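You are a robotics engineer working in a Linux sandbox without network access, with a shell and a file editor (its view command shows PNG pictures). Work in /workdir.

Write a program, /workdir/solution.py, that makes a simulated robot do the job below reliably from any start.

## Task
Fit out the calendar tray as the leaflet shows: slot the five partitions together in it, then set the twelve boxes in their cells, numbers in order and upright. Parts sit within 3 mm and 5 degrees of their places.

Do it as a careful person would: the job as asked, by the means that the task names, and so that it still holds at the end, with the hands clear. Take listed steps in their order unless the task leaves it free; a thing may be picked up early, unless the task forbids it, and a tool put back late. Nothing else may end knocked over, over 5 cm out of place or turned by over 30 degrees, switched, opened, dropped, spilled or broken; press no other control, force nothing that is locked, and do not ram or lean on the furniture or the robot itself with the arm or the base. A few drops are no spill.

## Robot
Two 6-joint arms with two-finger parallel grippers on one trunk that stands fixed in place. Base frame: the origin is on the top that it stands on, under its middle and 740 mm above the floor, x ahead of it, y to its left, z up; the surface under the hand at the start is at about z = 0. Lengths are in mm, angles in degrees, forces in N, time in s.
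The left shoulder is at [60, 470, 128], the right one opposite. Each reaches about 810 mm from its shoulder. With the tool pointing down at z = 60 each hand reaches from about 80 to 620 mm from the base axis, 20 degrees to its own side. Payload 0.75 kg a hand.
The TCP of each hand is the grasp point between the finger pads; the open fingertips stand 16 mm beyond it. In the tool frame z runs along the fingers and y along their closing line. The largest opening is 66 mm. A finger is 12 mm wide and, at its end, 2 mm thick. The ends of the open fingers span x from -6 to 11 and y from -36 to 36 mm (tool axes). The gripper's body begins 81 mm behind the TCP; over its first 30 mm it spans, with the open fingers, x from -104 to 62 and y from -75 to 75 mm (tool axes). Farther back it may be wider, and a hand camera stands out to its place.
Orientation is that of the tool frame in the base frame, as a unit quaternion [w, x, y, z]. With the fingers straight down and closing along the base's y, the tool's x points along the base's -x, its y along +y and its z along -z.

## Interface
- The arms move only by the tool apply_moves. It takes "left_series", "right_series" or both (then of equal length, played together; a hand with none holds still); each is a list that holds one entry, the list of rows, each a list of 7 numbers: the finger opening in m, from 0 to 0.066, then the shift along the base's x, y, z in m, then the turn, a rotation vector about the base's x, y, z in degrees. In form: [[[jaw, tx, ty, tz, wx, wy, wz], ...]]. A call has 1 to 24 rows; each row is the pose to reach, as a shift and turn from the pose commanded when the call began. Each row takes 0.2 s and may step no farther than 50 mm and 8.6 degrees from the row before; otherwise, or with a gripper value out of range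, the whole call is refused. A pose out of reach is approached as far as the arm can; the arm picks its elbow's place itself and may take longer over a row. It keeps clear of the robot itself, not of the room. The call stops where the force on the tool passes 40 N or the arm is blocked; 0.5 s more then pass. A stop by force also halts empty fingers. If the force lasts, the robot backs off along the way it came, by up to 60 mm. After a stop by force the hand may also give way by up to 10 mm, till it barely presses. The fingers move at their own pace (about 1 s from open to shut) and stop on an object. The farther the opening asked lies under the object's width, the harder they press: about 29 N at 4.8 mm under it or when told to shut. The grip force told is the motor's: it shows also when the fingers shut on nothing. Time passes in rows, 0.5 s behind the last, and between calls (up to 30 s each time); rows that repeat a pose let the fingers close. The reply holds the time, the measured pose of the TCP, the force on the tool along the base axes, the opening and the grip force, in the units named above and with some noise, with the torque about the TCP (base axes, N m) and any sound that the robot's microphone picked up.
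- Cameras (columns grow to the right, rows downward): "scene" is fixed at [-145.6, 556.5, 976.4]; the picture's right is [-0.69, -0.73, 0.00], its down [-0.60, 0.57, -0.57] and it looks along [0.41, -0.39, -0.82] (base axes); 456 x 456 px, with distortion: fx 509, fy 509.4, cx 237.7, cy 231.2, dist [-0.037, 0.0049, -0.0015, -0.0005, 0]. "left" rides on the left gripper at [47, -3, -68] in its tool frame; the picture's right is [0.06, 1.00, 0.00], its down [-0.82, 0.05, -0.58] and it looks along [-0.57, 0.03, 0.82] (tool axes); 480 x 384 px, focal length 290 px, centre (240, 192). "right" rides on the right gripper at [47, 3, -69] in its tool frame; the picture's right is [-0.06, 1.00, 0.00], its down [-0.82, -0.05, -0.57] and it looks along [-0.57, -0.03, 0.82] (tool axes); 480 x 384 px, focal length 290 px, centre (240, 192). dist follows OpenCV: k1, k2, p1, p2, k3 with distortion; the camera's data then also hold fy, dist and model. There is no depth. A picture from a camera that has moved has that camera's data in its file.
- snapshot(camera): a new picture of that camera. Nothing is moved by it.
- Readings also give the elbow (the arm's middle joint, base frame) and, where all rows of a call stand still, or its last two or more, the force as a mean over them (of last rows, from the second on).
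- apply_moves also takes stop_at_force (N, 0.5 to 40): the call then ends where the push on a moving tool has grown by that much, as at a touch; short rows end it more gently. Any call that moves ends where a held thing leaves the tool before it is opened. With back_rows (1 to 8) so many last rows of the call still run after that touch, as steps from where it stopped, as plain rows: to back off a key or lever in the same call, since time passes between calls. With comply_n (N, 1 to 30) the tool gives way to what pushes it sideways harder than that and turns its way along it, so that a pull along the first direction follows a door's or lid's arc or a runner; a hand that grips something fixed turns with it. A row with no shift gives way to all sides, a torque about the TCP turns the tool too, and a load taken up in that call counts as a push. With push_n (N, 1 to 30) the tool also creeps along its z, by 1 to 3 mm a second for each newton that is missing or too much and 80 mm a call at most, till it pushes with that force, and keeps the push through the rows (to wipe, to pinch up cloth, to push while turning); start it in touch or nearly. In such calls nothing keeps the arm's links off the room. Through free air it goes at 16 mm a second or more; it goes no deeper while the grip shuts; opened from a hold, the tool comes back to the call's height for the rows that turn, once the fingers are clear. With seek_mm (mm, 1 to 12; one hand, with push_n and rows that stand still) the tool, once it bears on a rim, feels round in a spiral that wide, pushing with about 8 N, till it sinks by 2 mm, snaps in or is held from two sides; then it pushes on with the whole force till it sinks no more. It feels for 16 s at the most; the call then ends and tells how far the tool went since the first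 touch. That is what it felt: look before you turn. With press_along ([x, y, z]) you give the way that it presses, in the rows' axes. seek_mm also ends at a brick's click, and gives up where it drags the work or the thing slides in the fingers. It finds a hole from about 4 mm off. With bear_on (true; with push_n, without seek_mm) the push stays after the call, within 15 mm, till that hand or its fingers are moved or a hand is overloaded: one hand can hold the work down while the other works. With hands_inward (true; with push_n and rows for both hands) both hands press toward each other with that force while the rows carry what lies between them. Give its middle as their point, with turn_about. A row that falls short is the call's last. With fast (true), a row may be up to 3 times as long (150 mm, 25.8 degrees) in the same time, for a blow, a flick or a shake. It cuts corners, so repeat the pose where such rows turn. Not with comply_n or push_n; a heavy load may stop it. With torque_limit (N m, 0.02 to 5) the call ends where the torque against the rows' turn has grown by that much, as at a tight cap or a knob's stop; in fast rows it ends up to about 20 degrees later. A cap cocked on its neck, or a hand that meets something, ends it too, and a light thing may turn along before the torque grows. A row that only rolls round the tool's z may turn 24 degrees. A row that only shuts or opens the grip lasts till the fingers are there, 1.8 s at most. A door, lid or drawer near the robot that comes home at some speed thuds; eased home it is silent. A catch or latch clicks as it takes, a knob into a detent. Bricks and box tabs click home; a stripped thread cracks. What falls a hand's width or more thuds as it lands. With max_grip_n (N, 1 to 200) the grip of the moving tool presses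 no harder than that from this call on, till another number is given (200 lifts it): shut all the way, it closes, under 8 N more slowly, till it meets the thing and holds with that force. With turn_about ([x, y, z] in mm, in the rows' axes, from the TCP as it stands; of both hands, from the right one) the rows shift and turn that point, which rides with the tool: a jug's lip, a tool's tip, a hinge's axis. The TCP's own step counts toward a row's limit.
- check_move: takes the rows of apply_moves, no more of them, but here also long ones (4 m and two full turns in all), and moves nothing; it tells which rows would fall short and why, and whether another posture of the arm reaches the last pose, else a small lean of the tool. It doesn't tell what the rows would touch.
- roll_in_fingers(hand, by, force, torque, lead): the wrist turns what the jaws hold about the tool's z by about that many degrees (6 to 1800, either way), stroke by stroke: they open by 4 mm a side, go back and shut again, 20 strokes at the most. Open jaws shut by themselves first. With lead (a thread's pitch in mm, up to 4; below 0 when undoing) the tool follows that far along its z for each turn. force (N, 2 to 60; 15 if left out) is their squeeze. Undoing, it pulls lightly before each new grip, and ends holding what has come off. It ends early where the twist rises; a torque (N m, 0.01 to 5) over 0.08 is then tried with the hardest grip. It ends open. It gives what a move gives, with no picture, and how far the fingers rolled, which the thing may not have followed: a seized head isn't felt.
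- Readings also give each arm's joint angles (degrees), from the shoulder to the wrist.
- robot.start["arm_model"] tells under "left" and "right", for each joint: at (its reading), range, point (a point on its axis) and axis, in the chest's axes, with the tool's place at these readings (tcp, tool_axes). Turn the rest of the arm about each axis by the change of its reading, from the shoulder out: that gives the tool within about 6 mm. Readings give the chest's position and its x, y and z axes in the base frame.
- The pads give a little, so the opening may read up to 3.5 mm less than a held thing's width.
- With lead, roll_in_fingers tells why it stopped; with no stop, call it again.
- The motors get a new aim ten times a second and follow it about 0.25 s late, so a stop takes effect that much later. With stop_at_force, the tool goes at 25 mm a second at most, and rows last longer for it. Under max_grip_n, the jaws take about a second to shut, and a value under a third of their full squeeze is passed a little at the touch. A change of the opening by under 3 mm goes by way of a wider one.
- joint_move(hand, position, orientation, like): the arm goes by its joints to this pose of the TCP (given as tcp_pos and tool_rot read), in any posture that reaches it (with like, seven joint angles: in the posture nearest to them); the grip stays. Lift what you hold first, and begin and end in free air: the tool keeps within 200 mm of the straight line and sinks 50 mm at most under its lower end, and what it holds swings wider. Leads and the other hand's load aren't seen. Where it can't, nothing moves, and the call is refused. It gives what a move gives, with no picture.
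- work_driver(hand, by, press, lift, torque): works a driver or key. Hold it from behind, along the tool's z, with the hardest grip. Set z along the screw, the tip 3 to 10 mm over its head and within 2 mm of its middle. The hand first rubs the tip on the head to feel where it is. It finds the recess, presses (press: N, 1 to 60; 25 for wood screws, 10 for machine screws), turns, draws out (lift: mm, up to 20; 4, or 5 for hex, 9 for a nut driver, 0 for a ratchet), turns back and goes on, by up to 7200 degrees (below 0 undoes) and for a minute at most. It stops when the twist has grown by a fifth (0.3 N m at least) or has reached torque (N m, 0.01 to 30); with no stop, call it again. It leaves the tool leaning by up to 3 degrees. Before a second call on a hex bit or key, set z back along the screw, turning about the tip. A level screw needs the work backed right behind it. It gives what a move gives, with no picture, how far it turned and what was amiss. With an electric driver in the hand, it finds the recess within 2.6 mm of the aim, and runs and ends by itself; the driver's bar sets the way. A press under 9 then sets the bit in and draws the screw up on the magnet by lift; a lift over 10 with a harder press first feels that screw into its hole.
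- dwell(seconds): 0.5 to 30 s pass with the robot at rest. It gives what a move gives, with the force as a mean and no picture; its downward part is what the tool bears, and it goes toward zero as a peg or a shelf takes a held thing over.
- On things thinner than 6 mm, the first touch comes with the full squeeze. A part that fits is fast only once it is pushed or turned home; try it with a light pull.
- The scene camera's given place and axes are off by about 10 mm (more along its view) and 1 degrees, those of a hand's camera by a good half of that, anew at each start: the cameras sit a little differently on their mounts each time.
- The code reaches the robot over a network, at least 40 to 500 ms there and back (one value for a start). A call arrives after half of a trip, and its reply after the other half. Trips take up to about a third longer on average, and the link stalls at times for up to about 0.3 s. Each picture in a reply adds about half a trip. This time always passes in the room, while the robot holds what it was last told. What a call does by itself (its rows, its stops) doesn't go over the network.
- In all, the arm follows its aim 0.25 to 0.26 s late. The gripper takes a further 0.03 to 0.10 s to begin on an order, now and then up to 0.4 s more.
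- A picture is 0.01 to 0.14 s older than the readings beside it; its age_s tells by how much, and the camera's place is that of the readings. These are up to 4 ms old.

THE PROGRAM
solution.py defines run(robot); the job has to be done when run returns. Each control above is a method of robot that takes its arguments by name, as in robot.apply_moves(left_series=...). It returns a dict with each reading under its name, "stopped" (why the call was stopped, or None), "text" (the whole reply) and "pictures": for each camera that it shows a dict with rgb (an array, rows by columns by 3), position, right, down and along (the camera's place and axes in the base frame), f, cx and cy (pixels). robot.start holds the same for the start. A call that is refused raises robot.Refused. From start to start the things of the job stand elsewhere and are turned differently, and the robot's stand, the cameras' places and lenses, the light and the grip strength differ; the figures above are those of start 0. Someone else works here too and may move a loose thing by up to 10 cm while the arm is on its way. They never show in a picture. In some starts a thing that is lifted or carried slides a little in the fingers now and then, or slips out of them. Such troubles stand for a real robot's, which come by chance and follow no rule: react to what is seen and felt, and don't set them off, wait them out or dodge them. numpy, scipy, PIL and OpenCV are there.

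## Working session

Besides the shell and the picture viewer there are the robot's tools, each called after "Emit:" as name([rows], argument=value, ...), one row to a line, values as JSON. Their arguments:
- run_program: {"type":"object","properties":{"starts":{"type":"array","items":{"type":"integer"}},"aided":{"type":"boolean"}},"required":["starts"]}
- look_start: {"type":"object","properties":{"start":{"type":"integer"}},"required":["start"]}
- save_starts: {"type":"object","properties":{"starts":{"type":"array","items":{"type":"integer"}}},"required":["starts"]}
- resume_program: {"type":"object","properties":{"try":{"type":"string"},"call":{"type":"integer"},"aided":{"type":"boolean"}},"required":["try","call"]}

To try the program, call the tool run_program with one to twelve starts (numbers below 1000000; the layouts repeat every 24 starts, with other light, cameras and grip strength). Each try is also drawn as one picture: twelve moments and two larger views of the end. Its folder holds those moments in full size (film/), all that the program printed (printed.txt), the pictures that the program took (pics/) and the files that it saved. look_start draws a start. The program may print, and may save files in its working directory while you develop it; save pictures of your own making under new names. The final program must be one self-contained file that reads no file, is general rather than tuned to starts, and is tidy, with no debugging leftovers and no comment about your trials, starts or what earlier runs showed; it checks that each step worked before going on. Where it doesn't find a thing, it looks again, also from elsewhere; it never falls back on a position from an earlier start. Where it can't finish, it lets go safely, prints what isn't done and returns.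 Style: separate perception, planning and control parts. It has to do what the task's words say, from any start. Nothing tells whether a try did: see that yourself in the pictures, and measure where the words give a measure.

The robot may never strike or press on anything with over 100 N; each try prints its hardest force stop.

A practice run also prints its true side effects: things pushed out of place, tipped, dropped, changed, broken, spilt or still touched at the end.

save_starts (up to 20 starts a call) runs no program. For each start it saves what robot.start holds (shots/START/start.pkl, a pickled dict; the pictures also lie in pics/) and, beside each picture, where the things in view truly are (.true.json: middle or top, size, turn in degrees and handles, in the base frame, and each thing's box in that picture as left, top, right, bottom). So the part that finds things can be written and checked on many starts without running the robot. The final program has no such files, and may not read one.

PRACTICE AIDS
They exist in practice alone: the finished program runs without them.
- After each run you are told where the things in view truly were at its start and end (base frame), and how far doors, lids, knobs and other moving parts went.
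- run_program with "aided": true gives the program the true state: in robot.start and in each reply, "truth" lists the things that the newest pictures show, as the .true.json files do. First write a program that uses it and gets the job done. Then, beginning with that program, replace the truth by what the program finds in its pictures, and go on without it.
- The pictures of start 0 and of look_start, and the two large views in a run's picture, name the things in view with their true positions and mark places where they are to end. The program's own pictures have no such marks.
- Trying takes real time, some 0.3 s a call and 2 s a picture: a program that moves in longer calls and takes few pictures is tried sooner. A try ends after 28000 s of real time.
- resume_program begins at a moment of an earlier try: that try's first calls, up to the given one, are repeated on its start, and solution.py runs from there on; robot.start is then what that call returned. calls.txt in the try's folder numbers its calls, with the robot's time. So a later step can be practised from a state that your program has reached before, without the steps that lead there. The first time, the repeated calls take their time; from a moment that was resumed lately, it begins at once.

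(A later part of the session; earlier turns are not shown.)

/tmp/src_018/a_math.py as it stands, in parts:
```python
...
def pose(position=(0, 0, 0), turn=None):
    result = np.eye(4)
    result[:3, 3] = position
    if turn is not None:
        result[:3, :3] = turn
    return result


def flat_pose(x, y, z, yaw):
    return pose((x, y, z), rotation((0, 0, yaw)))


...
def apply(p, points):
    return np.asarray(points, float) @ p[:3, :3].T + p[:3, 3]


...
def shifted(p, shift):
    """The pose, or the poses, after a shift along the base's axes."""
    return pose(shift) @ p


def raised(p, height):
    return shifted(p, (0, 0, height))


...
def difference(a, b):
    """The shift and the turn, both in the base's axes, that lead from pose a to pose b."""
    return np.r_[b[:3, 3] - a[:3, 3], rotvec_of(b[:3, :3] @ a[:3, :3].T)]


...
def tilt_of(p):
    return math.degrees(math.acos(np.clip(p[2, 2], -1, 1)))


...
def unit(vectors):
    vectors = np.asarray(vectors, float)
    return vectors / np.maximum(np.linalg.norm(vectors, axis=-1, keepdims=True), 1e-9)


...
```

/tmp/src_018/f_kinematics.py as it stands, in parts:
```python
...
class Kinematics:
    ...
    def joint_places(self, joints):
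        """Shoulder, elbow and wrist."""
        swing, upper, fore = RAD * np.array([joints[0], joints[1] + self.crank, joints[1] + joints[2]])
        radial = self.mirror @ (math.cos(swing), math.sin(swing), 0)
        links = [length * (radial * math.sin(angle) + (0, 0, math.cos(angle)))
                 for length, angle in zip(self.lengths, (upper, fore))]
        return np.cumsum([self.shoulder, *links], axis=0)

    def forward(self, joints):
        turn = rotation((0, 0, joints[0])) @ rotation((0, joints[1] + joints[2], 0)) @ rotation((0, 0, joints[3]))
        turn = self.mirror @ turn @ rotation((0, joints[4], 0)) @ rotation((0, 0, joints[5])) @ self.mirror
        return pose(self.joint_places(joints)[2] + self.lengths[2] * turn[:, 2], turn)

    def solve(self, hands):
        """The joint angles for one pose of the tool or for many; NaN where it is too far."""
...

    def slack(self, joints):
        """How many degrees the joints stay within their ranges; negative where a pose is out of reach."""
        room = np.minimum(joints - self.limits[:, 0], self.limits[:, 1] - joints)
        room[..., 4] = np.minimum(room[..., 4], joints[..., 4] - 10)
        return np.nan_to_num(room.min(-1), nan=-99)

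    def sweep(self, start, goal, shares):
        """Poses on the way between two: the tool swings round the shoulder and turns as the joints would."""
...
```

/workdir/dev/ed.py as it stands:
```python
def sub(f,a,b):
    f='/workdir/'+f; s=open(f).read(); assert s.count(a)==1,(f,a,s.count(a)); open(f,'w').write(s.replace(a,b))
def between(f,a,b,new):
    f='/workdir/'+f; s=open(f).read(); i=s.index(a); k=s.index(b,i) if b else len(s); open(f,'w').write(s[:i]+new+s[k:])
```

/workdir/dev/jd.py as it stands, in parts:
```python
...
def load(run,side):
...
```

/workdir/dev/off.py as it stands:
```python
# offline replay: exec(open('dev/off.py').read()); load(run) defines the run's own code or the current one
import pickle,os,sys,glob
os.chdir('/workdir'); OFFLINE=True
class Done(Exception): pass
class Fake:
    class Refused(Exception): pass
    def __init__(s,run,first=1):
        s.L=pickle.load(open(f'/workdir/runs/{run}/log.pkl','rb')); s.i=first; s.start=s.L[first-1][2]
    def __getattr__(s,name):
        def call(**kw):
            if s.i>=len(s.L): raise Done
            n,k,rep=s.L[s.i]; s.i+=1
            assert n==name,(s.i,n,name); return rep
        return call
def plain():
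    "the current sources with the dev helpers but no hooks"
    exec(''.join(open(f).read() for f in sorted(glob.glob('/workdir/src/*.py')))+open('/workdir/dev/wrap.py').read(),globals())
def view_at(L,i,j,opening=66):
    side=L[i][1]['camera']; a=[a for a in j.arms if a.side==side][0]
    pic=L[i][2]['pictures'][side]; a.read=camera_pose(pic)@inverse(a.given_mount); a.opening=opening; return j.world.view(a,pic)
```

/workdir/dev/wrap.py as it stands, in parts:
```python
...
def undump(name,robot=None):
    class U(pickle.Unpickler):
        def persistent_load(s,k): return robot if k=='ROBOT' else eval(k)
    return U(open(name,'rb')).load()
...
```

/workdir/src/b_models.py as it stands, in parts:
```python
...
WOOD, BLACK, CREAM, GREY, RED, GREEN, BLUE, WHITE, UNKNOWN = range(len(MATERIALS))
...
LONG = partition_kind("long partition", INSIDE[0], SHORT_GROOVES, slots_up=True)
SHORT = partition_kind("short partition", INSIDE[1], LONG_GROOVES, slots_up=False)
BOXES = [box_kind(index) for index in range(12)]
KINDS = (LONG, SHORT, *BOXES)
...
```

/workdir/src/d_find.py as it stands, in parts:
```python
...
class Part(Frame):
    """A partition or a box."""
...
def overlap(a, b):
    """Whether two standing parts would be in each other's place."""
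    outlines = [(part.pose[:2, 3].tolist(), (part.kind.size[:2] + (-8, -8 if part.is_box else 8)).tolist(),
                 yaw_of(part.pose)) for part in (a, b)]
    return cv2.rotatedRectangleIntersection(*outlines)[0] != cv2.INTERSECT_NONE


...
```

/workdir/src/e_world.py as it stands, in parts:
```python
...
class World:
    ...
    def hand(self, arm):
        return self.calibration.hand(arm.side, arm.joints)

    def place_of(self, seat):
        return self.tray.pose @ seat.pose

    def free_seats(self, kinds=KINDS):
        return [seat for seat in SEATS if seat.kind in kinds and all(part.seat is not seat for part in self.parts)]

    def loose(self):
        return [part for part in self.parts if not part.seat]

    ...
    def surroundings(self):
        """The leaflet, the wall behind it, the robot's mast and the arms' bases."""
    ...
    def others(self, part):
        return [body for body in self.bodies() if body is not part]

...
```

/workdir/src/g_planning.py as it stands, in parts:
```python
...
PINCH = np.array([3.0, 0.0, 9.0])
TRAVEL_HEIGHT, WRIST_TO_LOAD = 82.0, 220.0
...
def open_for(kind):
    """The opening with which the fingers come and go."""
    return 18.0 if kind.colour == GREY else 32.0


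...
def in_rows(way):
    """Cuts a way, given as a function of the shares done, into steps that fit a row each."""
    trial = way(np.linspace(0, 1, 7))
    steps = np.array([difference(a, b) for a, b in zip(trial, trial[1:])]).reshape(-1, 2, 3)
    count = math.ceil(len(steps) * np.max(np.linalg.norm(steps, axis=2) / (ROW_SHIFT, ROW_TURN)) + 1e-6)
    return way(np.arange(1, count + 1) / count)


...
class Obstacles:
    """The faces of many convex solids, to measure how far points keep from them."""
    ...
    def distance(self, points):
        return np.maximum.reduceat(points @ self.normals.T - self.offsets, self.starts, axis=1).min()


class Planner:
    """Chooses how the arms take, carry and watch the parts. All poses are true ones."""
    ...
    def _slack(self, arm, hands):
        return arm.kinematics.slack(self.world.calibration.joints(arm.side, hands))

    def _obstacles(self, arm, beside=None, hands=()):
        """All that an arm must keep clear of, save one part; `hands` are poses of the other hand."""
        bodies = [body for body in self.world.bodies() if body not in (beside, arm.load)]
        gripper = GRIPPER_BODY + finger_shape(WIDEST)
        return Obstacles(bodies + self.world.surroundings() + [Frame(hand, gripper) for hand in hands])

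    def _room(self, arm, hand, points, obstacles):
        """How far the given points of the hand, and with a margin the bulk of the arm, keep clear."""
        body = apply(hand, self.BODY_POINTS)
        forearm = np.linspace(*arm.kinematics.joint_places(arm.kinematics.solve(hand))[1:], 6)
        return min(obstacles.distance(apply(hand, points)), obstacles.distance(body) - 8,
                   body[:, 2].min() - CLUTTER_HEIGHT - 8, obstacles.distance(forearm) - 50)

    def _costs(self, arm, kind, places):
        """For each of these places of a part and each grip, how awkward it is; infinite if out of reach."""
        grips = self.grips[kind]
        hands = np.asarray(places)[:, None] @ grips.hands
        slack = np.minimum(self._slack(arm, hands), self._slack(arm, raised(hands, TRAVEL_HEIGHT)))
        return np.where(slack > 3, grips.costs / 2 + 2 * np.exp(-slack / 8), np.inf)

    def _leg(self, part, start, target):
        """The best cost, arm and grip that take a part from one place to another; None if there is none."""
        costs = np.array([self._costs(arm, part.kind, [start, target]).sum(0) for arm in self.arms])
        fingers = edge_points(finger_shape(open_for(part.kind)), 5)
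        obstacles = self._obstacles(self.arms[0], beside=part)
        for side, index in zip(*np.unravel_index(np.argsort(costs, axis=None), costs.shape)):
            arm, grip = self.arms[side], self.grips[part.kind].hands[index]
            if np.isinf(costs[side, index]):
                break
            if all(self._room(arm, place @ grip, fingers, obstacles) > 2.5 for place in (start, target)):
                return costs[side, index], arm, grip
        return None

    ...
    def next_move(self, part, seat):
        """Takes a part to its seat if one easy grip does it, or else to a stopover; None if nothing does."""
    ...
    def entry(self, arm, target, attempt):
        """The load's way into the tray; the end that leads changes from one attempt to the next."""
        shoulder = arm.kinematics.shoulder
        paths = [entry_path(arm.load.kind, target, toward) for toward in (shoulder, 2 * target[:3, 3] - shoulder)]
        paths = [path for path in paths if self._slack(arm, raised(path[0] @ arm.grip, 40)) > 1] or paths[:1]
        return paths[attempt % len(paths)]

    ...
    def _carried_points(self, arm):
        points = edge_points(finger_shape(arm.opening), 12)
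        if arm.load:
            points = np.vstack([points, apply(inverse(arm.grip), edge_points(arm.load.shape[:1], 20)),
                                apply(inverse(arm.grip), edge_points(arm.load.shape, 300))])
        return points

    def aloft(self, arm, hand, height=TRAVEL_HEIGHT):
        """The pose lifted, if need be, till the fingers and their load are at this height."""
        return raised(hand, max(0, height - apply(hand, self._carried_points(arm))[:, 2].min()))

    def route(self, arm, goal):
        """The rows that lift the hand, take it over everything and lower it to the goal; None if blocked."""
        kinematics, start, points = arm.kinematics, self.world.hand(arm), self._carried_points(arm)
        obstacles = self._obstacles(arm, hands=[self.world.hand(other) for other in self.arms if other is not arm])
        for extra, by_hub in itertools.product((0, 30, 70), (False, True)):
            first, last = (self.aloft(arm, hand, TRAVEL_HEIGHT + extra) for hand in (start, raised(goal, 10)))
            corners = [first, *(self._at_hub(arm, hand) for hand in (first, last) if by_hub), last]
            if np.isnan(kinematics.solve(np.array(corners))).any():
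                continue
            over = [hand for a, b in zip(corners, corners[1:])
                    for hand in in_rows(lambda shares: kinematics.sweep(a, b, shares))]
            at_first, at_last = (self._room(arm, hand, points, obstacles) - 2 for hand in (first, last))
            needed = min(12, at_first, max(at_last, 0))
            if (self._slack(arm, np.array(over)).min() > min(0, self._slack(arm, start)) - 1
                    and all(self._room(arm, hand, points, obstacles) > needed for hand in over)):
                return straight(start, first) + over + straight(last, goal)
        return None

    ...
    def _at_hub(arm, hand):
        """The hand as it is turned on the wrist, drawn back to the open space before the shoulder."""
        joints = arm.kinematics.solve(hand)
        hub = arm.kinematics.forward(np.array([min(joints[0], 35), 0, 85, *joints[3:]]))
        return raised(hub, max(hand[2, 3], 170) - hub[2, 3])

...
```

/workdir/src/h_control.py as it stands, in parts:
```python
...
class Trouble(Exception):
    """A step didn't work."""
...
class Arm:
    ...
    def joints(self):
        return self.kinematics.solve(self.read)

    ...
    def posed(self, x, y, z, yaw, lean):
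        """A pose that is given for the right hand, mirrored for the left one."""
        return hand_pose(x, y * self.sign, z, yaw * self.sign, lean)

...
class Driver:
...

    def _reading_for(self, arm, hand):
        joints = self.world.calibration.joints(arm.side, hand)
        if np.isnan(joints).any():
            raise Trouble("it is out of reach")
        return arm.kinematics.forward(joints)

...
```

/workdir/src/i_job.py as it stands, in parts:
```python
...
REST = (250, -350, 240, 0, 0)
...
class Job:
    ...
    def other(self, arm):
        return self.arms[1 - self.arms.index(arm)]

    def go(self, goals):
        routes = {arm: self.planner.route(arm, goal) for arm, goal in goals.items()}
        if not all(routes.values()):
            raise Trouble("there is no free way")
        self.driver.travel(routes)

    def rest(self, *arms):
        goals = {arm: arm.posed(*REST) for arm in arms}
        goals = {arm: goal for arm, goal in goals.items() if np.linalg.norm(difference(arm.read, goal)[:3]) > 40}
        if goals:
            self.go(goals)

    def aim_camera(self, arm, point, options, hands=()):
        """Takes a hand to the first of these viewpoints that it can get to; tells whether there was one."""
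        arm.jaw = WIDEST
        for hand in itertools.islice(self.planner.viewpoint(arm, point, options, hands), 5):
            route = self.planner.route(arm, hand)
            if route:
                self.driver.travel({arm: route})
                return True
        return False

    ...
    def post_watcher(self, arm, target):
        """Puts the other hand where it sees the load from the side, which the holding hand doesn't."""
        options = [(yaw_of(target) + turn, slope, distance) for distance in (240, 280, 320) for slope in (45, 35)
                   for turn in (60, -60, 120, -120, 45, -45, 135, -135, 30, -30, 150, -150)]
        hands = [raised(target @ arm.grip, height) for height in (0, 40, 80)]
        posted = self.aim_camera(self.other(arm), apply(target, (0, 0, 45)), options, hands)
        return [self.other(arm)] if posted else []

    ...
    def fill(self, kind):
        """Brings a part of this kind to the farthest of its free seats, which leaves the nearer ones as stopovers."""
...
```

```bash
cd /workdir && cat dev/t38.py; cat > dev/t41.py <<'E'
exec(open('/workdir/dev/off.py').read()); plain()
n,j=undump('/workdir/runs/019_start14/ck1.pkl')
P=j.planner; L,R=j.arms
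for a in j.arms: print(a.side,a.read[:3,3],a.joints)
arm=R; goal=arm.posed(*REST)
kin,start,points=arm.kinematics,j.world.hand(arm),P._carried_points(arm)
for hands in ([j.world.hand(L)],[]):
  obstacles=P._obstacles(arm,hands=hands)
  for extra,by_hub in itertools.product((0,30,70),(False,True)):
    first,last=(P.aloft(arm,h,TRAVEL_HEIGHT+extra) for h in (start,raised(goal,10)))
    corners=[first,*(P._at_hub(arm,h) for h in (first,last) if by_hub),last]
    over=[h for a,b in zip(corners,corners[1:]) for h in in_rows(lambda s:kin.sweep(a,b,s))]
    print(extra,by_hub,round(P._room(arm,first,points,obstacles)),round(P._slack(arm,np.array(over)).min()),np.round([P._room(arm,h,points,obstacles) for h in over]).astype(int))
E
python dev/t41.py
```

```text
exec(open('/workdir/dev/off.py').read()); plain()
n,j=undump('runs/018_start8/ck14.pkl'); W,P=j.world,j.planner
p=W.loose(BOXES[10])[0]; m=P.next_move(p,SEATS[15]); arm=m.arm; print(p.pose[:3,3],m.target[:3,3],m.seat,W.leaflet.pose[:3,3])
o=j.other(arm); o.read=o.posed(*REST)
arm.read=arm.kinematics.forward(W.calibration.joints(arm.side,raised(p.pose@m.grip,36))); arm.load,arm.grip,arm.opening=p,m.grip,12.3
goal=P.aloft(arm,raised(P.entry(arm,m.target,0)[0],30)@m.grip); K=arm.kinematics
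start,points=W.hand(arm),P._carried_points(arm); ob=P._obstacles(arm,hands=[W.hand(o)])
print(K.solve(start),K.solve(goal))
for extra,hub in itertools.product((0,30,70),(False,True)):
    first,last=(P.aloft(arm,h,TRAVEL_HEIGHT+extra) for h in (start,raised(goal,10)))
    corners=[first,*(P._at_hub(arm,h) for h in (first,last) if hub),last]
    if np.isnan(K.solve(np.array(corners))).any(): print('nan'); continue
    over=[h for a,b in zip(corners,corners[1:]) for h in in_rows(lambda s:K.sweep(a,b,s))]
    print(extra,hub,'ends',[round(P._room(arm,h,points,ob)) for h in (first,last)],'slack',P._slack(arm,np.array(over)).min().round(),[round(P._room(arm,h,points,ob)) for h in over])
left [350.78 -20.    67.88] [ 57.21  43.28  54.44   6.2   75.68 149.7 ]
right [ 221.07 -102.51  184.67] [ 79.2   -6.   112.68 -33.85  53.39  63.59]
0 False 45 31 [ 40  36  60  84 117 121 120 114]
0 True 45 23 [ 22   4  13  14  21  34  51  72  88  93  91  89  88  90  94 100 107 115 124 136 149 163 163 138 114]
30 False 45 31 [ 40  36  60  84 117 121 120 114]
30 True 45 23 [ 22   4  13  14  21  34  51  72  88  93  91  89  88  90  94 100 107 115 124 136 149 163 163 138 114]
70 False 45 31 [ 40  36  60  84 117 121 120 114]
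70 True 45 23 [ 22   4  13  14  21  34  51  72  88  93  91  89  88  90  94 100 107 115 124 136 149 163 163 138 114]
0 False 59 31 [ 75  95 112 111 117 121 120 114]
0 True 59 23 [ 66  97 109 115 116 111 106 101  88  99 111 123 134 141 147 152 156 162 168 172 173 163 163 138 114]
30 False 59 31 [ 75  95 112 111 117 121 120 114]
30 True 59 23 [ 66  97 109 115 116 111 106 101  88  99 111 123 134 141 147 152 156 162 168 172 173 163 163 138 114]
70 False 59 31 [ 75  95 112 111 117 121 120 114]
70 True 59 23 [ 66  97 109 115 116 111 106 101  88  99 111 123 134 141 147 152 156 162 168 172 173 163 163 138 114]
```

```bash
cd /workdir && cat > dev/t41.py <<'E'
exec(open('/workdir/dev/off.py').read()); plain()
class Stop:
    class Refused(Exception): pass
    def __getattr__(s,n): raise Done
n,j=undump('/workdir/runs/019_start14/ck1.pkl',Stop())
print(n,[(p.kind.name,p.pose[:2,3].round(),p.seat is not None) for p in j.world.parts if not p.is_box])
try: j.fill(LONG)
except Exception: print(traceback.format_exc()[-900:])
E
python dev/t41.py; sed -n 74,84p runs/019_start14/dev.txt | cut -c1-150
```

```text
109 [('short partition', array([ 497., -275.]), False), ('long partition', array([303., -30.]), True), ('long partition', array([350., -30.]), True), ('short partition', array([ 425., -280.]), False), ('short partition', array([ 461., -277.]), False)]
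Traceback (most recent call last):
  File "/workdir/dev/t41.py", line 7, in <module>
    try: j.fill(LONG)
         ~~~~~~^^^^^^
  File "<string>", line 1801, in fill
  File "<string>", line 1645, in find
  File "<string>", line 1632, in examine
  File "<string>", line 1588, in look_at
  File "<string>", line 1571, in rest
  File "<string>", line 1565, in go
  File "<string>", line 1487, in travel
  File "<string>", line 1467, in _play
  File "/workdir/dev/t41.py", line 4, in __getattr__
    def __getattr__(s,n): raise Done
                          ^^^^^^^^^^
Done

== [73] INSPECT
   [74] l at [247.3 352.6 239.2] miss [ 1.31 -0.29 -0.18  0.3   0.09  0.32] F [ 4 -3  5] 18.4
   [75] r at [ 249.5 -350.6  241. ] miss [ 0.79 -1.21  0.34  0.04  0.03 -0.01] F [3 3 3] 66.1
   [76] l at [271.2  71.6 209.6] miss [-1.01  0.81 -0.09  0.26  0.09  0.38] F [ 0 -1  4] 65.9
   [78] l at [248.3 351.9 242.5] miss [ 2.31 -0.99  3.12  0.19  0.09  0.09] F [ 5 -3  3] 65.9
   [79] r at [ 269.9 -125.6  212.7] miss [ 0.51 -0.79  0.42 -0.13  0.24 -0.37] F [1 1 3] 66.1
  [80] seated long partition 2 [  0.99  91.87   0.93 326.43   1.    90.08   0.93 318.13] rel [-0.14 -0.55  0.97 -0.37 -0.02  0.08] sits True
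   [81] r at [ 248.2 -347.5  242.9] miss [-0.51  1.89  2.24  0.15  0.15 -0.01] F [4 3 4] 66.1
   [83] l at [504.9 291.8 166.2] miss [ 0.85  0.2   7.92 -0.6  -1.32 -0.01] F [11 -4  4] 65.9
  [84] recognise long partition -> long partition True [-0.66  2.07  0.23  0.83  0.18  0.33]
== [84] long partition left from [443.3  284.52] 91 to [350.49 -30.4 ] seat grip [-4.52  0.   23.34] lean 10
```

```bash
cd /workdir && cat > dev/t41.py <<'E'
exec(open('/workdir/dev/off.py').read()); plain()
n,j=undump('/workdir/runs/019_start14/ck0.pkl')
P=j.planner; L,R=j.arms
for a in j.arms: print(a.side,a.read[:3,3],a.joints)
for arm in j.arms:
 goal=arm.posed(*REST)
 kin,start,points=arm.kinematics,j.world.hand(arm),P._carried_points(arm)
 for hands in ([j.world.hand(j.other(arm))],[]):
  obstacles=P._obstacles(arm,hands=hands)
  for extra,by_hub in itertools.product((0,70),(False,True)):
    first,last=(P.aloft(arm,h,TRAVEL_HEIGHT+extra) for h in (start,raised(goal,10)))
    corners=[first,*(P._at_hub(arm,h) for h in (first,last) if by_hub),last]
    over=[h for a,b in zip(corners,corners[1:]) for h in in_rows(lambda s:kin.sweep(a,b,s))]
    print(arm.side,extra,by_hub,round(P._room(arm,first,points,obstacles)),round(P._slack(arm,np.array(over)).min()),np.round([P._room(arm,h,points,obstacles) for h in over]).astype(int)[:10])
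E
python dev/t41.py
```

```text
left [304.3  -20.27  74.82] [ 62.43  40.68  57.47   3.04  78.98 155.23]
right [ 176.27 -103.36  185.72] [ 87.29  -6.98 113.41 -35.5   58.38  70.7 ]
left 0 False 36 29 [ 51  60  63  66  88 100 111 123 114 126]
left 0 True 36 20 [ 49  56  61  65  74  83  92 101 106 111]
left 70 False 13 29 [ 23  45  58  73  95 110 127 133 138 130]
left 70 True 13 19 [ 33  54  77  99 101 101 101 102 107 112]
left 0 False 40 29 [ 51  61  64  76  88 100 111 123 114 126]
left 0 True 40 20 [ 49  56  61  65  74  83  92 101 106 111]
left 70 False 106 29 [115 113 120 127 134 140 134 133 139 130]
left 70 True 106 19 [109 100 100 101 101 101 101 102 107 112]
right 0 False 41 31 [ 26  11  31  54  74 105 114 116 114]
right 0 True 41 29 [20 -8 -9 -1 -7  1 13 28 46 68]
right 70 False 41 31 [ 26  11  31  54  74 105 114 116 114]
right 70 True 41 29 [20 -8 -9 -1 -7  1 13 28 46 68]
right 0 False 43 31 [ 59  81  96 106 108 111 114 116 114]
right 0 True 43 29 [ 51  57  85  94 109 114 116 112 108 105]
right 70 False 43 31 [ 59  81  96 106 108 111 114 116 114]
right 70 True 43 29 [ 51  57  85  94 109 114 116 112 108 105]
```

```bash
cd /workdir && cp -r src /tmp/src_019 && cat > dev/plancheck.py <<'E'
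# a kinematic dry run of the whole job on saved surveys: python dev/plancheck.py [jitter] [-v]
exec(open('/workdir/dev/off.py').read()); plain()
jit=float(sys.argv[1]) if len(sys.argv)>1 else 0; V='-v' in sys.argv
class Ideal:
    def __init__(s,j): s.j=j
    def travel(s,routes):
        for a,r in routes.items(): put(s.j,a,r[-1])
def put(j,a,hand): a.read=a.kinematics.forward(j.world.calibration.joints(a.side,hand)); assert not np.isnan(a.read).any()
stat=Counter(); J3={'l':[],'s':[],'b':[]}
files=sorted(glob.glob('runs/01[89]_start*/ck_survey.pkl'),key=lambda f:int(f.split('start')[1].split('/')[0]))
if '-h' in sys.argv: files=files[::2]
for f in files:
    n,j=undump(f); j.planner=P=Planner(j.arms,j.world); W=j.world; j.driver=Ideal(j); out=[]; rng=np.random.default_rng(len(f)+int(jit))
    T=[t for t in W.parts if not t.is_box]
    if sorted(t.kind.name[0] for t in T)!=list('llsss') or len({p.kind for p in W.parts})!=14: print(f,'incomplete survey'); continue
    for kind in (LONG,LONG,SHORT,SHORT,SHORT,*BOXES):
        if '-p' in sys.argv and kind.colour!=GREY: break
        try:
            part=min([p for p in W.loose() if p.kind is kind],key=P.awkwardness)
            if jit and part.is_box:
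                for _ in range(50):
                    d=rng.uniform(-jit,jit,2); new=shifted(part.pose,(*d,0))@flat_pose(0,0,0,rng.uniform(-30,30))
                    if np.hypot(*d)<jit and Obstacles(W.others(part)+W.surroundings()).distance(new[None,:3,3]+(0,0,10))>40: part.pose=new; break
            seat=max(W.free_seats([kind]),key=lambda s:np.linalg.norm(W.place_of(s)[:2,3]-part.pose[:2,3]))
            while part.seat is not seat:
                m=P.next_move(part,seat)
                if m is None: raise Trouble('no move')
                a=m.arm; j.rest(j.other(a)); a.opening=66; j.go({a:P.aloft(a,part.pose@m.grip)}); put(j,a,raised(part.pose@m.grip,36))
                a.load,a.grip,a.opening=part,m.grip,(12.4 if part.is_box else 2.4); part.seat=None
                above=m.target if m.seat is None else raised(P.entry(a,m.target,0)[0],30)
                j.go({a:P.aloft(a,above@a.grip)})
                w=j.post_watcher(a,m.target) if m.seat else [1]
                put(j,a,m.target@m.grip); e=a.joints[2]; put(j,a,raised(m.target@m.grip,36)); a.load=None; a.opening=open_for(kind); part.pose,part.seat=m.target,m.seat
                if m.seat: J3[kind.name[0]].append(e)
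                stat['legs']+=1; stat['stop'+kind.name[0]]+=m.seat is not seat; stat['nowatch']+=not w
                if not part.is_box: out.append(f"{kind.name[0]}{a.side[0]}{apply(m.grip,PINCH)[0]:.0f}/{180-tilt_of(m.grip):.0f}:{e:.0f}"+('' if w else '!'))
        except Trouble as t: print(f,kind.name,t); stat['trouble']+=1; [setattr(a,'load',None) for a in j.arms]; W.parts.remove(part)
    if V: print(f[5:16],W.tray.pose[:2,3].round(),*out)
print(dict(stat),{k:np.percentile(v,(0,10,50)).round() for k,v in J3.items() if v})
E
time python dev/plancheck.py 0 -v -p
```

```text
018_start0/ [326.  71.] ll0/5:81 ll0/5:72 sr0/5:60 sl0/5:100 sr0/5:60 sl0/5:87 sr0/5:60
runs/018_start1/ck_survey.pkl incomplete survey
runs/018_start2/ck_survey.pkl long partition there is no free way
018_start2/ [324. -30.] ll0/5:64 sr0/5:54 sr0/5:75 sr0/5:84
runs/018_start3/ck_survey.pkl incomplete survey
019_start4/ [327.  16.] ll0/5:64 ll0/5:68 sr0/5:60 sl0/5:87 sr0/5:60 sr0/5:79
runs/018_start5/ck_survey.pkl incomplete survey
018_start6/ [321. -30.] ll0/5:62 ll0/10:59 sr0/5:55 sr0/5:76 sr0/5:85
runs/018_start7/ck_survey.pkl incomplete survey
018_start8/ [324. -31.] ll0/5:63 ll0/5:51 sr0/5:54 sr0/5:75 sr0/5:91
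018_start9/ [324.  70.] ll0/5:82 ll0/5:74 sr0/5:61 sl0/5:101 sr0/5:61 sl0/5:87 sr0/5:61
runs/018_start10/ck_survey.pkl incomplete survey
runs/018_start11/ck_survey.pkl incomplete survey
018_start12 [323. -29.] ll0/5:63 ll0/5:50 sr0/5:54 sr0/5:75 sr0/5:91
019_start13 [330. -30.] ll0/5:61 ll0/10:57 sr0/5:52 sr0/5:74 sr0/5:90
019_start14 [327. -30.] ll0/5:62 ll0/10:59 sr0/5:54 sr0/5:75 sr0/5:91
runs/019_start15/ck_survey.pkl incomplete survey
runs/019_start16/ck_survey.pkl incomplete survey
runs/019_start17/ck_survey.pkl incomplete survey
019_start18 [278. -79.] ll0/5:50 ll0/10:50 sr0/5:79 sr0/5:89 sr0/5:102
019_start19 [276. -30.] ll0/5:53 ll0/5:62 sr0/5:63 sr0/5:83 sr0/5:93
019_start20 [272.  21.] ll0/5:74 ll0/5:67 sr0/5:65 sl0/5:96 sr0/5:65 sr0/5:84
019_start21 [324.  68.] ll0/5:81 ll0/5:84 sr0/5:63 sl0/5:100 sr0/5:63 sl0/5:86 sr0/5:63
019_start22 [328. -29.] ll0/5:64 ll0/5:50 sr0/5:52 sr0/5:74 sr0/5:90
runs/019_start23/ck_survey.pkl long partition there is no free way
019_start23 [324. -32.] ll0/5:61 sr0/5:55 sr0/5:76 sr0/5:92
{'legs': 81, 'stopl': 0, 'nowatch': 0, 'stops': 8, 'trouble': 2} {'l': array([50., 50., 62.]), 's': array([52., 54., 75.])}
real	0m13.868s
user	0m13.618s
sys	0m0.330s
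```

```bash
cd /workdir && cat dev/t40.py; python - <<'E'
import json
T=json.load(open('dev/truth.json')); print(type(T),list(T)[:30]); k=list(T)[0]; print(json.dumps(T[k])[:1500])
E
```

```text
# survey regression: the parts found in the logged survey views against the truth
exec(open('/workdir/dev/off.py').read()); plain()
import json
TR=json.load(open('dev/truth.json')); NUM='one two three four five six seven eight nine ten eleven twelve'.split()
for run in sys.argv[1:]:
    L=pickle.load(open(f'runs/{run}/log.pkl','rb')); n,j=undump(f'runs/{run}/ck_survey.pkl'); s=int(run.split('start')[1])%24
    V=[view_at(L,i,j) for i in range(1,n+1) if L[i][0]=='snapshot'][:14]; t0=time.time()
    F=find_parts(V,[],j.world.tray); bad=[]
    T=[t for t in TR[str(s)] if t['name'].endswith(('box','partition'))]; used=set()
    for t in T:
        nm=t['name'] if 'partition' in t['name'] else f"box {NUM.index(t['name'].split()[1])+1}"
        p=min(F,key=lambda p:np.linalg.norm(p.pose[:2,3]-t['centre'][:2])); d=np.linalg.norm(p.pose[:2,3]-t['centre'][:2]); used.add(p)
        dy=wrapped(yaw_of(p.pose)-t['yaw']); 
        if p.kind.name!=nm or d>14 or (p.is_box and abs(dy)>5): bad.append((nm,p.kind.name,round(d),round(dy)))
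    print(run,len(T),len(F),bad,'extra',[(p.kind.name,*p.pose[:2,3].round().tolist()) for p in F if p not in used],round(time.time()-t0))
<class 'dict'> ['0', '1', '2', '3', '4', '5', '6', '7', '8', '9', '10', '11', '12', '13', '14', '15', '16', '17', '18', '19', '20', '21', '22', '23']
[{"name": "long partition", "centre": [440.0, 395.0, 21.0], "size": [218.0, 3.0, 32.0], "yaw": -102.0, "tilt": 0, "foot_top_z": [5.0, 37.0], "box": [370, 152, 480, 191]}, {"name": "long partition", "centre": [475.0, 388.0, 21.0], "size": [218.0, 3.0, 32.0], "yaw": -102.0, "tilt": 0, "foot_top_z": [5.0, 37.0]}, {"name": "short partition", "centre": [401.0, -223.0, 21.0], "size": [155.0, 3.0, 32.0], "yaw": -87.0, "tilt": 0, "foot_top_z": [5.0, 37.0]}, {"name": "short partition", "centre": [437.0, -221.0, 21.0], "size": [155.0, 3.0, 32.0], "yaw": -87.0, "tilt": 0, "foot_top_z": [5.0, 37.0]}, {"name": "short partition", "centre": [473.0, -219.0, 21.0], "size": [155.0, 3.0, 32.0], "yaw": -87.0, "tilt": 0, "foot_top_z": [5.0, 37.0]}, {"name": "number one box", "centre": [474.0, -67.0, 26.0], "size": [44.0, 48.0, 51.0], "yaw": 38.0, "tilt": 0, "foot_top_z": [0.0, 51.0]}, {"name": "number two box", "centre": [245.0, 292.0, 26.0], "size": [54.0, 48.0, 51.0], "yaw": 142.0, "tilt": 0, "foot_top_z": [0.0, 51.0], "box": [404, 0, 432, 5]}, {"name": "number three box", "centre": [511.0, -353.0, 26.0], "size": [54.0, 48.0, 51.0], "yaw": 52.0, "tilt": 0, "foot_top_z": [0.0, 51.0]}, {"name": "number four box", "centre": [226.0, -267.0, 26.0], "size": [44.0, 48.0, 51.0], "yaw": 1.0, "tilt": 0, "foot_top_z": [0.0, 51.0]}, {"name": "number five box", "centre": [161.0, 117.0, 26.0], "size": [44.0, 42.0, 51.0], "yaw": 85.0, "tilt": 0, "foot_top_z": [0.0, 51.0]}, {"name": "number six box", "centre":
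```

```bash
cd /workdir && python - <<'E'
exec(open('dev/ed.py').read())
sub('src/f_kinematics.py','''    def slack(self, joints):''','''    def within_reach(self, hand):
        """The pose, drawn toward the shoulder if it would stretch the elbow too far."""
        wrist = hand[:3, 3] - self.lengths[2] * hand[:3, 2] - self.shoulder
        farthest = np.linalg.norm(self.joint_places([0, 0, self.limits[2, 0] + 8])[2] - self.shoulder)
        return shifted(hand, unit(wrist) * min(0, farthest - np.linalg.norm(wrist)))

    def slack(self, joints):''')
between('src/h_control.py','    def _reading_for','    def travel','''    def _reading_for(self, arm, hand):
        return arm.kinematics.forward(self.world.calibration.joints(arm.side, arm.kinematics.within_reach(hand)))

''')
between('src/g_planning.py','    def _costs','    def _leg','''    def _costs(self, arm, kind, places):
        """For each of these places of a part and each grip, how awkward it is; infinite if out of reach.

        A stretched elbow counts against a grip: it makes the hand's height uncertain.
        """
        grips = self.grips[kind]
        hands = np.asarray(places)[:, None] @ grips.hands
        joints = self.world.calibration.joints(arm.side, hands)
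        slack = np.minimum(arm.kinematics.slack(joints), self._slack(arm, raised(hands, TRAVEL_HEIGHT)))
        stretch = np.maximum(0, 68 - joints[..., 2]) / 14
        return np.where(slack > 3, grips.costs / 2 + 2 * np.exp(-slack / 8) + stretch ** 2, np.inf)

''')
between('src/g_planning.py','        for extra, by_hub in','            over = [hand','''        if self._slack(arm, goal) < 0:
            return None
        for extra, by_hub in itertools.product((0, 30, 70), (False, True)):
            first, last = (kinematics.within_reach(self.aloft(arm, hand, TRAVEL_HEIGHT + extra))
                           for hand in (start, raised(goal, 10)))
            corners = [first, *(self._at_hub(arm, hand) for hand in (first, last) if by_hub), last]
''')
sub('src/g_planning.py','''            over = [hand for a, b in zip(corners, corners[1:])''','''            over = [kinematics.within_reach(hand) for a, b in zip(corners, corners[1:])''')
sub('src/g_planning.py','''        return raised(hub, max(hand[2, 3], 170) - hub[2, 3])''','''        return arm.kinematics.within_reach(raised(hub, max(hand[2, 3], 170) - hub[2, 3]))''')
between('src/i_job.py','    def go(self, goals)','    def aim_camera','''    def go(self, arm, goal):
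        route = self.planner.route(arm, goal)
        if not route:
            raise Trouble("there is no free way")
        self.driver.travel({arm: route})

    def rest(self, *arms):
        """Takes these hands out of the way; where one is hemmed in, the other hand makes room first."""
        for arm in arms:
            if np.linalg.norm(difference(arm.read, arm.posed(*REST))[:3]) > 40:
                if not self.planner.route(arm, arm.posed(*REST)):
                    self.go(self.other(arm), self.other(arm).posed(*REST))
                self.go(arm, arm.posed(*REST))

''')
s=open('src/i_job.py').read()
import re
s,n=re.subn(r'self\.go\(\{arm: (.*)\}\)',r'self.go(arm, \1)',s); print(n); open('src/i_job.py','w').write(s)

sub('dev/plancheck.py','''    T=[t for t in W.parts if not t.is_box]
    if sorted(t.kind.name[0] for t in T)!=list('llsss') or len({p.kind for p in W.parts})!=14: print(f,'incomplete survey'); continue
''','''    W.parts=[Part(LONG if t['name'][0]=='l' else SHORT if t['name'][0]=='s' else BOXES[NUM.index(t['name'].split()[1])],flat_pose(*t['centre'][:2],t['foot_top_z'][0],t['yaw'])) for t in TR[f.split('start')[1].split('/')[0]] if t['name'].endswith(('box','partition'))]
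''')
sub('dev/plancheck.py','class Ideal:',"import json\nTR=json.load(open('dev/truth.json')); NUM='one two three four five six seven eight nine ten eleven twelve'.split()\nclass Ideal:")
s=open('dev/plancheck.py').read(); s=re.sub(r'j\.go\(\{a:(P.aloft\(a,[a-z.@]*\))\}\)',r'j.go(a,\1)',s); open('dev/plancheck.py','w').write(s)
E
time python dev/plancheck.py 0 -v
```

```text
3Traceback (most recent call last):
  File "/workdir/dev/plancheck.py", line 20, in <module>
    part=min([p for p in W.loose() if p.kind is kind],key=P.awkwardness)
ValueError: min() iterable argument is empty

real	0m5.044s
user	0m4.717s
sys	0m0.449s
```

```bash
cd /workdir && python - <<'E'
import json
T=json.load(open('dev/truth.json'))
print({k:sum(t['name'].endswith(('box','partition')) for t in v) for k,v in T.items()})
E
ls runs/018_start0 | head -30; ls runs/018_start0/pics | head -5
```

```text
{'0': 16, '1': 16, '2': 16, '3': 16, '4': 16, '5': 16, '6': 16, '7': 16, '8': 16, '9': 16, '10': 16, '11': 16, '12': 16, '13': 16, '14': 16, '15': 16, '16': 16, '17': 16, '18': 16, '19': 16, '20': 16, '21': 16, '22': 15, '23': 16}
282seated2.png
349seated2.png
543seated2.png
calls.txt
ck0.pkl
ck1.pkl
ck10.pkl
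ck11.pkl
ck12.pkl
ck13.pkl
ck14.pkl
ck15.pkl
ck16.pkl
ck2.pkl
ck3.pkl
ck4.pkl
ck5.pkl
ck6.pkl
ck7.pkl
ck8.pkl
ck9.pkl
ck_survey.pkl
dev.txt
film
film.png
log.pkl
pics
printed.txt
solution.py
000_left.json
000_left.png
000_right.json
000_right.png
000_scene.json
```

```bash
cd /workdir && python - <<'E'
exec(open('dev/ed.py').read())
sub('dev/plancheck.py','    W.parts=[Part(LONG if','    seen=W.parts; W.parts=[Part(LONG if')
sub('dev/plancheck.py','    for kind in (LONG,LONG,SHORT','''    W.parts+=[p for p in seen if min(np.linalg.norm(p.pose[:2,3]-q.pose[:2,3]) for q in W.parts)>22 and not any(overlap(p,q) for q in W.parts)]
    if len(W.parts)!=17 or len({p.kind for p in W.parts})!=14: print(f,'parts',len(W.parts),[k.name for k in KINDS if not any(p.kind is k for p in W.parts)])
    for kind in (LONG,LONG,SHORT''')
sub('dev/plancheck.py',"        try:\n","        if not any(p.kind is kind for p in W.loose()): continue\n        try:\n")
E
time python dev/plancheck.py 0 -v
```

```text
018_start0/ [326.  71.] ll0/5:81 ll0/5:72 sr0/10:64 sl0/5:100 sr0/10:64 sl0/5:87 sr0/10:64
018_start1/ [320. -30.] ll0/5:64 ll0/10:61 sr0/10:59 sr0/5:77 sr0/5:92
018_start2/ [324. -30.] ll0/10:70 ll0/10:61 sr0/10:58 sr0/5:75 sr0/5:91
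018_start3/ [328.  70.] ll0/5:81 ll0/5:72 sr0/10:65 sl0/5:100 sr0/10:65 sl0/5:86 sr0/10:65
019_start4/ [327.  16.] ll0/5:77 ll0/5:68 sr0/10:63 sl0/5:87 sr0/5:60 sr0/5:72
runs/018_start5/ck_survey.pkl parts 18 []
018_start5/ [323.  71.] ll0/5:83 ll0/5:74 sr0/10:64 sl0/5:101 sr0/10:64 sl0/5:88 sr0/0:57
018_start6/ [321. -30.] ll0/10:69 ll0/15:66 sr0/10:59 sr0/5:76 sr0/5:92
018_start7/ [326.  19.] ll0/5:66 ll0/5:70 sr0/10:60 sl0/5:89 sr0/10:60 sr0/5:77
018_start8/ [324. -31.] ll0/10:69 ll0/15:67 sr0/10:58 sr0/5:75 sr0/5:91
018_start9/ [324.  70.] ll0/5:82 ll0/5:74 sr0/10:65 sl0/5:101 sr0/10:65 sl0/5:87 sr0/10:65
018_start10 [328. -78.] ll0/15:57 ll-15/15:52 sr0/5:71 sr0/5:87 sr0/5:94
018_start11 [327. -78.] ll0/15:57 ll-15/15:53 sr0/5:71 sr0/5:88 sr0/5:95
018_start12 [323. -29.] ll0/10:70 ll0/10:60 sr0/10:57 sr0/5:75 sr0/5:91
019_start13 [330. -30.] ll0/10:68 ll0/15:64 sr0/10:56 sr0/5:74 sr0/5:90
019_start14 [327. -30.] ll0/10:69 ll0/15:65 sr0/10:58 sr0/5:75 sr0/5:91
019_start15 [321.  71.] ll0/5:83 ll0/5:75 sr0/10:65 sl0/5:102 sr0/10:65 sl0/5:88 sr0/10:65
runs/019_start16/ck_survey.pkl parts 18 []
019_start16 [325.  20.] ll0/5:79 ll0/5:70 sr0/10:62 sl0/5:89 sr0/10:62 sr0/5:79
019_start17 [325.  69.] ll0/5:81 ll0/5:84 sr0/10:66 sl0/5:100 sr0/10:66 sl0/5:86 sr0/10:66
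runs/019_start18/ck_survey.pkl box 8 there is no free way
019_start18 [278. -79.] ll0/15:67 ll0/15:58 sr0/5:79 sr0/5:95 sr0/5:109
019_start19 [276. -30.] ll0/5:70 ll0/10:69 sr0/5:63 sr0/5:77 sr0/5:98
019_start20 [272.  21.] ll0/5:74 ll0/5:67 sr0/5:65 sl0/5:96 sr0/5:65 sr0/5:78
019_start21 [324.  68.] ll0/5:81 ll0/5:84 sr0/10:66 sl0/5:100 sr0/10:66 sl0/5:86 sr0/5:63
019_start22 [328. -29.] ll0/10:70 ll0/10:61 sr0/10:56 sr0/5:74 sr0/5:90
019_start23 [324. -32.] ll0/10:68 ll0/15:65 sr0/10:59 sr0/5:76 sr0/5:92
{'legs': 450, 'stopl': 0, 'nowatch': 2, 'stops': 18, 'stopb': 25, 'trouble': 1} {'l': array([52., 60., 69.]), 's': array([56., 59., 75.]), 'b': array([52., 59., 70.])}
real	1m15.892s
user	1m11.179s
sys	0m4.823s
```

```bash
cd /workdir && python - <<'E'
exec(open('dev/ed.py').read())
sub('dev/plancheck.py',"if '-h' in sys.argv: files=files[::2]","""if '-h' in sys.argv: files=files[::2]
if os.environ.get('S'): files=[f for f in files if f.split('start')[1].split('/')[0] in os.environ['S'].split(',')]
def why(j,arm,goal):
    P=j.planner; kin,start,points=arm.kinematics,j.world.hand(arm),P._carried_points(arm); obstacles=P._obstacles(arm,hands=[j.world.hand(j.other(arm))])
    print(arm.side,arm.load and arm.load.kind.name,'from',start[:3,3],kin.solve(start),'to',goal[:3,3],kin.solve(goal),P._slack(arm,goal))
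    for extra,by_hub in itertools.product((0,70),(False,True)):
        first,last=(kin.within_reach(P.aloft(arm,h,TRAVEL_HEIGHT+extra)) for h in (start,raised(goal,10)))
        corners=[first,*(P._at_hub(arm,h) for h in (first,last) if by_hub),last]
        over=[kin.within_reach(h) for a,b in zip(corners,corners[1:]) for h in in_rows(lambda s:kin.sweep(a,b,s))]
        print(' ',extra,by_hub,round(P._room(arm,first,points,obstacles)),round(P._slack(arm,np.array(over)).min()),np.round([P._room(arm,h,points,obstacles) for h in over]).astype(int))
oldgo=Job.go
def go(s,arm,goal):
    try: oldgo(s,arm,goal)
    except Trouble:
        if V: why(s,arm,goal)
        raise
Job.go=go""")
E
S=18 python dev/plancheck.py 0 -v
```

```text
right None from [ 226.31 -208.42  167.79] [ 55.87 -29.5  137.18   4.5   35.48  -7.13] to [84.66 96.03 97.82] [ 84.23  37.    60.84   9.89  70.63 138.88] 32.75430930572821
  0 False 82 27 [78 79 74 66 63 60 61 66 64 62 60 51 37 23  9 -2  7  7]
  0 True 82 -6 [82 88 88 90 91 79 45 48 51 55 58 62 66 67 65 65 68 72 78 78 76 76 75 77 79 81 83 85 86 88 90 85 80 75 70 65 60 56 53 63 43 23  7]
  70 False 84 27 [84 79 82 80 79 78 78 79 86 83 71 51 37 23  9 -2  7  7]
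  70 True 84 -5 [82 90 90 91 92 80 46 50 54 58 63 68 73 72 71 72 75 81 77 74 75 76 77 79 81 83 85 87 89 91 92 93 93 93 93 92 92 92 92 92 75 42 22  7]
runs/019_start18/ck_survey.pkl box 8 there is no free way
019_start18 [278. -79.] ll0/15:67 ll0/15:58 sr0/5:79 sr0/5:95 sr0/5:109
{'legs': 17, 'stopl': 0, 'nowatch': 0, 'stops': 0, 'stopb': 1, 'trouble': 1} {'l': array([58., 59., 62.]), 's': array([79., 82., 95.]), 'b': array([61., 67., 73.])}
```

```bash
cd /workdir && python - <<'E'
exec(open('dev/ed.py').read())
between('src/g_planning.py','        for extra, by_hub in','            over = [kin','''        for extra, hubs in itertools.product((0, 30, 70), ((), (1,), (0,), (0, 1))):
            first, last = ends = [kinematics.within_reach(self.aloft(arm, hand, TRAVEL_HEIGHT + extra))
                                  for hand in (start, raised(goal, 10))]
            corners = [first, *(self._at_hub(arm, ends[end]) for end in hubs), last]
''')
E
(python dev/plancheck.py 100 > /tmp/pc100.txt &  python dev/plancheck.py 80 -v | grep -v '^01' > /tmp/pc80.txt; wait); cat /tmp/pc100.txt /tmp/pc80.txt | cut -c1-220
```

```text
runs/018_start5/ck_survey.pkl parts 18 []
runs/018_start11/ck_survey.pkl box 9 there is no free way
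runs/019_start13/ck_survey.pkl box 5 there is no free way
runs/019_start16/ck_survey.pkl parts 18 []
{'legs': 453, 'stopl': 0, 'nowatch': 2, 'stops': 18, 'stopb': 29, 'trouble': 2} {'l': array([52., 60., 69.]), 's': array([56., 59., 75.]), 'b': array([54., 59., 68.])}
runs/018_start5/ck_survey.pkl parts 18 []
runs/019_start16/ck_survey.pkl parts 18 []
left None from [221.33 104.92 164.05] [ 68.7  -11.06 122.64  -9.58  32.08  14.91] to [100.14 162.8   97.82] [ 91.75  -0.96 118.4  -15.53  67.73 -66.66] 57.02270550279823
  0 False 85 26 [84 78 62 47 35 29 36 40 39 34 32 20 12  7 14 22]
  0 True 85 -2 [ 84  84  84  85  86  82  79  78  78  70  49  29  32  36  40  44  49  48  47  47  50  54  60  68  73  73  74  74  75  76  77  99 110 101  91  78  65  57  47  25  11  22]
  70 False 91 28 [85 77 62 46 36 28 35 41 39 34 32 20 11  7 14 22]
  70 True 91 -3 [ 89  89  89  89  90  88  85  83  82  71  51  30  34  39  43  49  54  52  50  50  51  54  58  65  72  81  89  90  91  92  94  95  98 100 110 110 103  96  97  82  57  28  11  22]
runs/019_start19/ck_survey.pkl box 7 there is no free way
{'legs': 450, 'stopl': 0, 'nowatch': 3, 'stops': 18, 'stopb': 25, 'trouble': 1} {'l': array([52., 60., 69.]), 's': array([56., 59., 75.]), 'b': array([54., 60., 70.])}
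```

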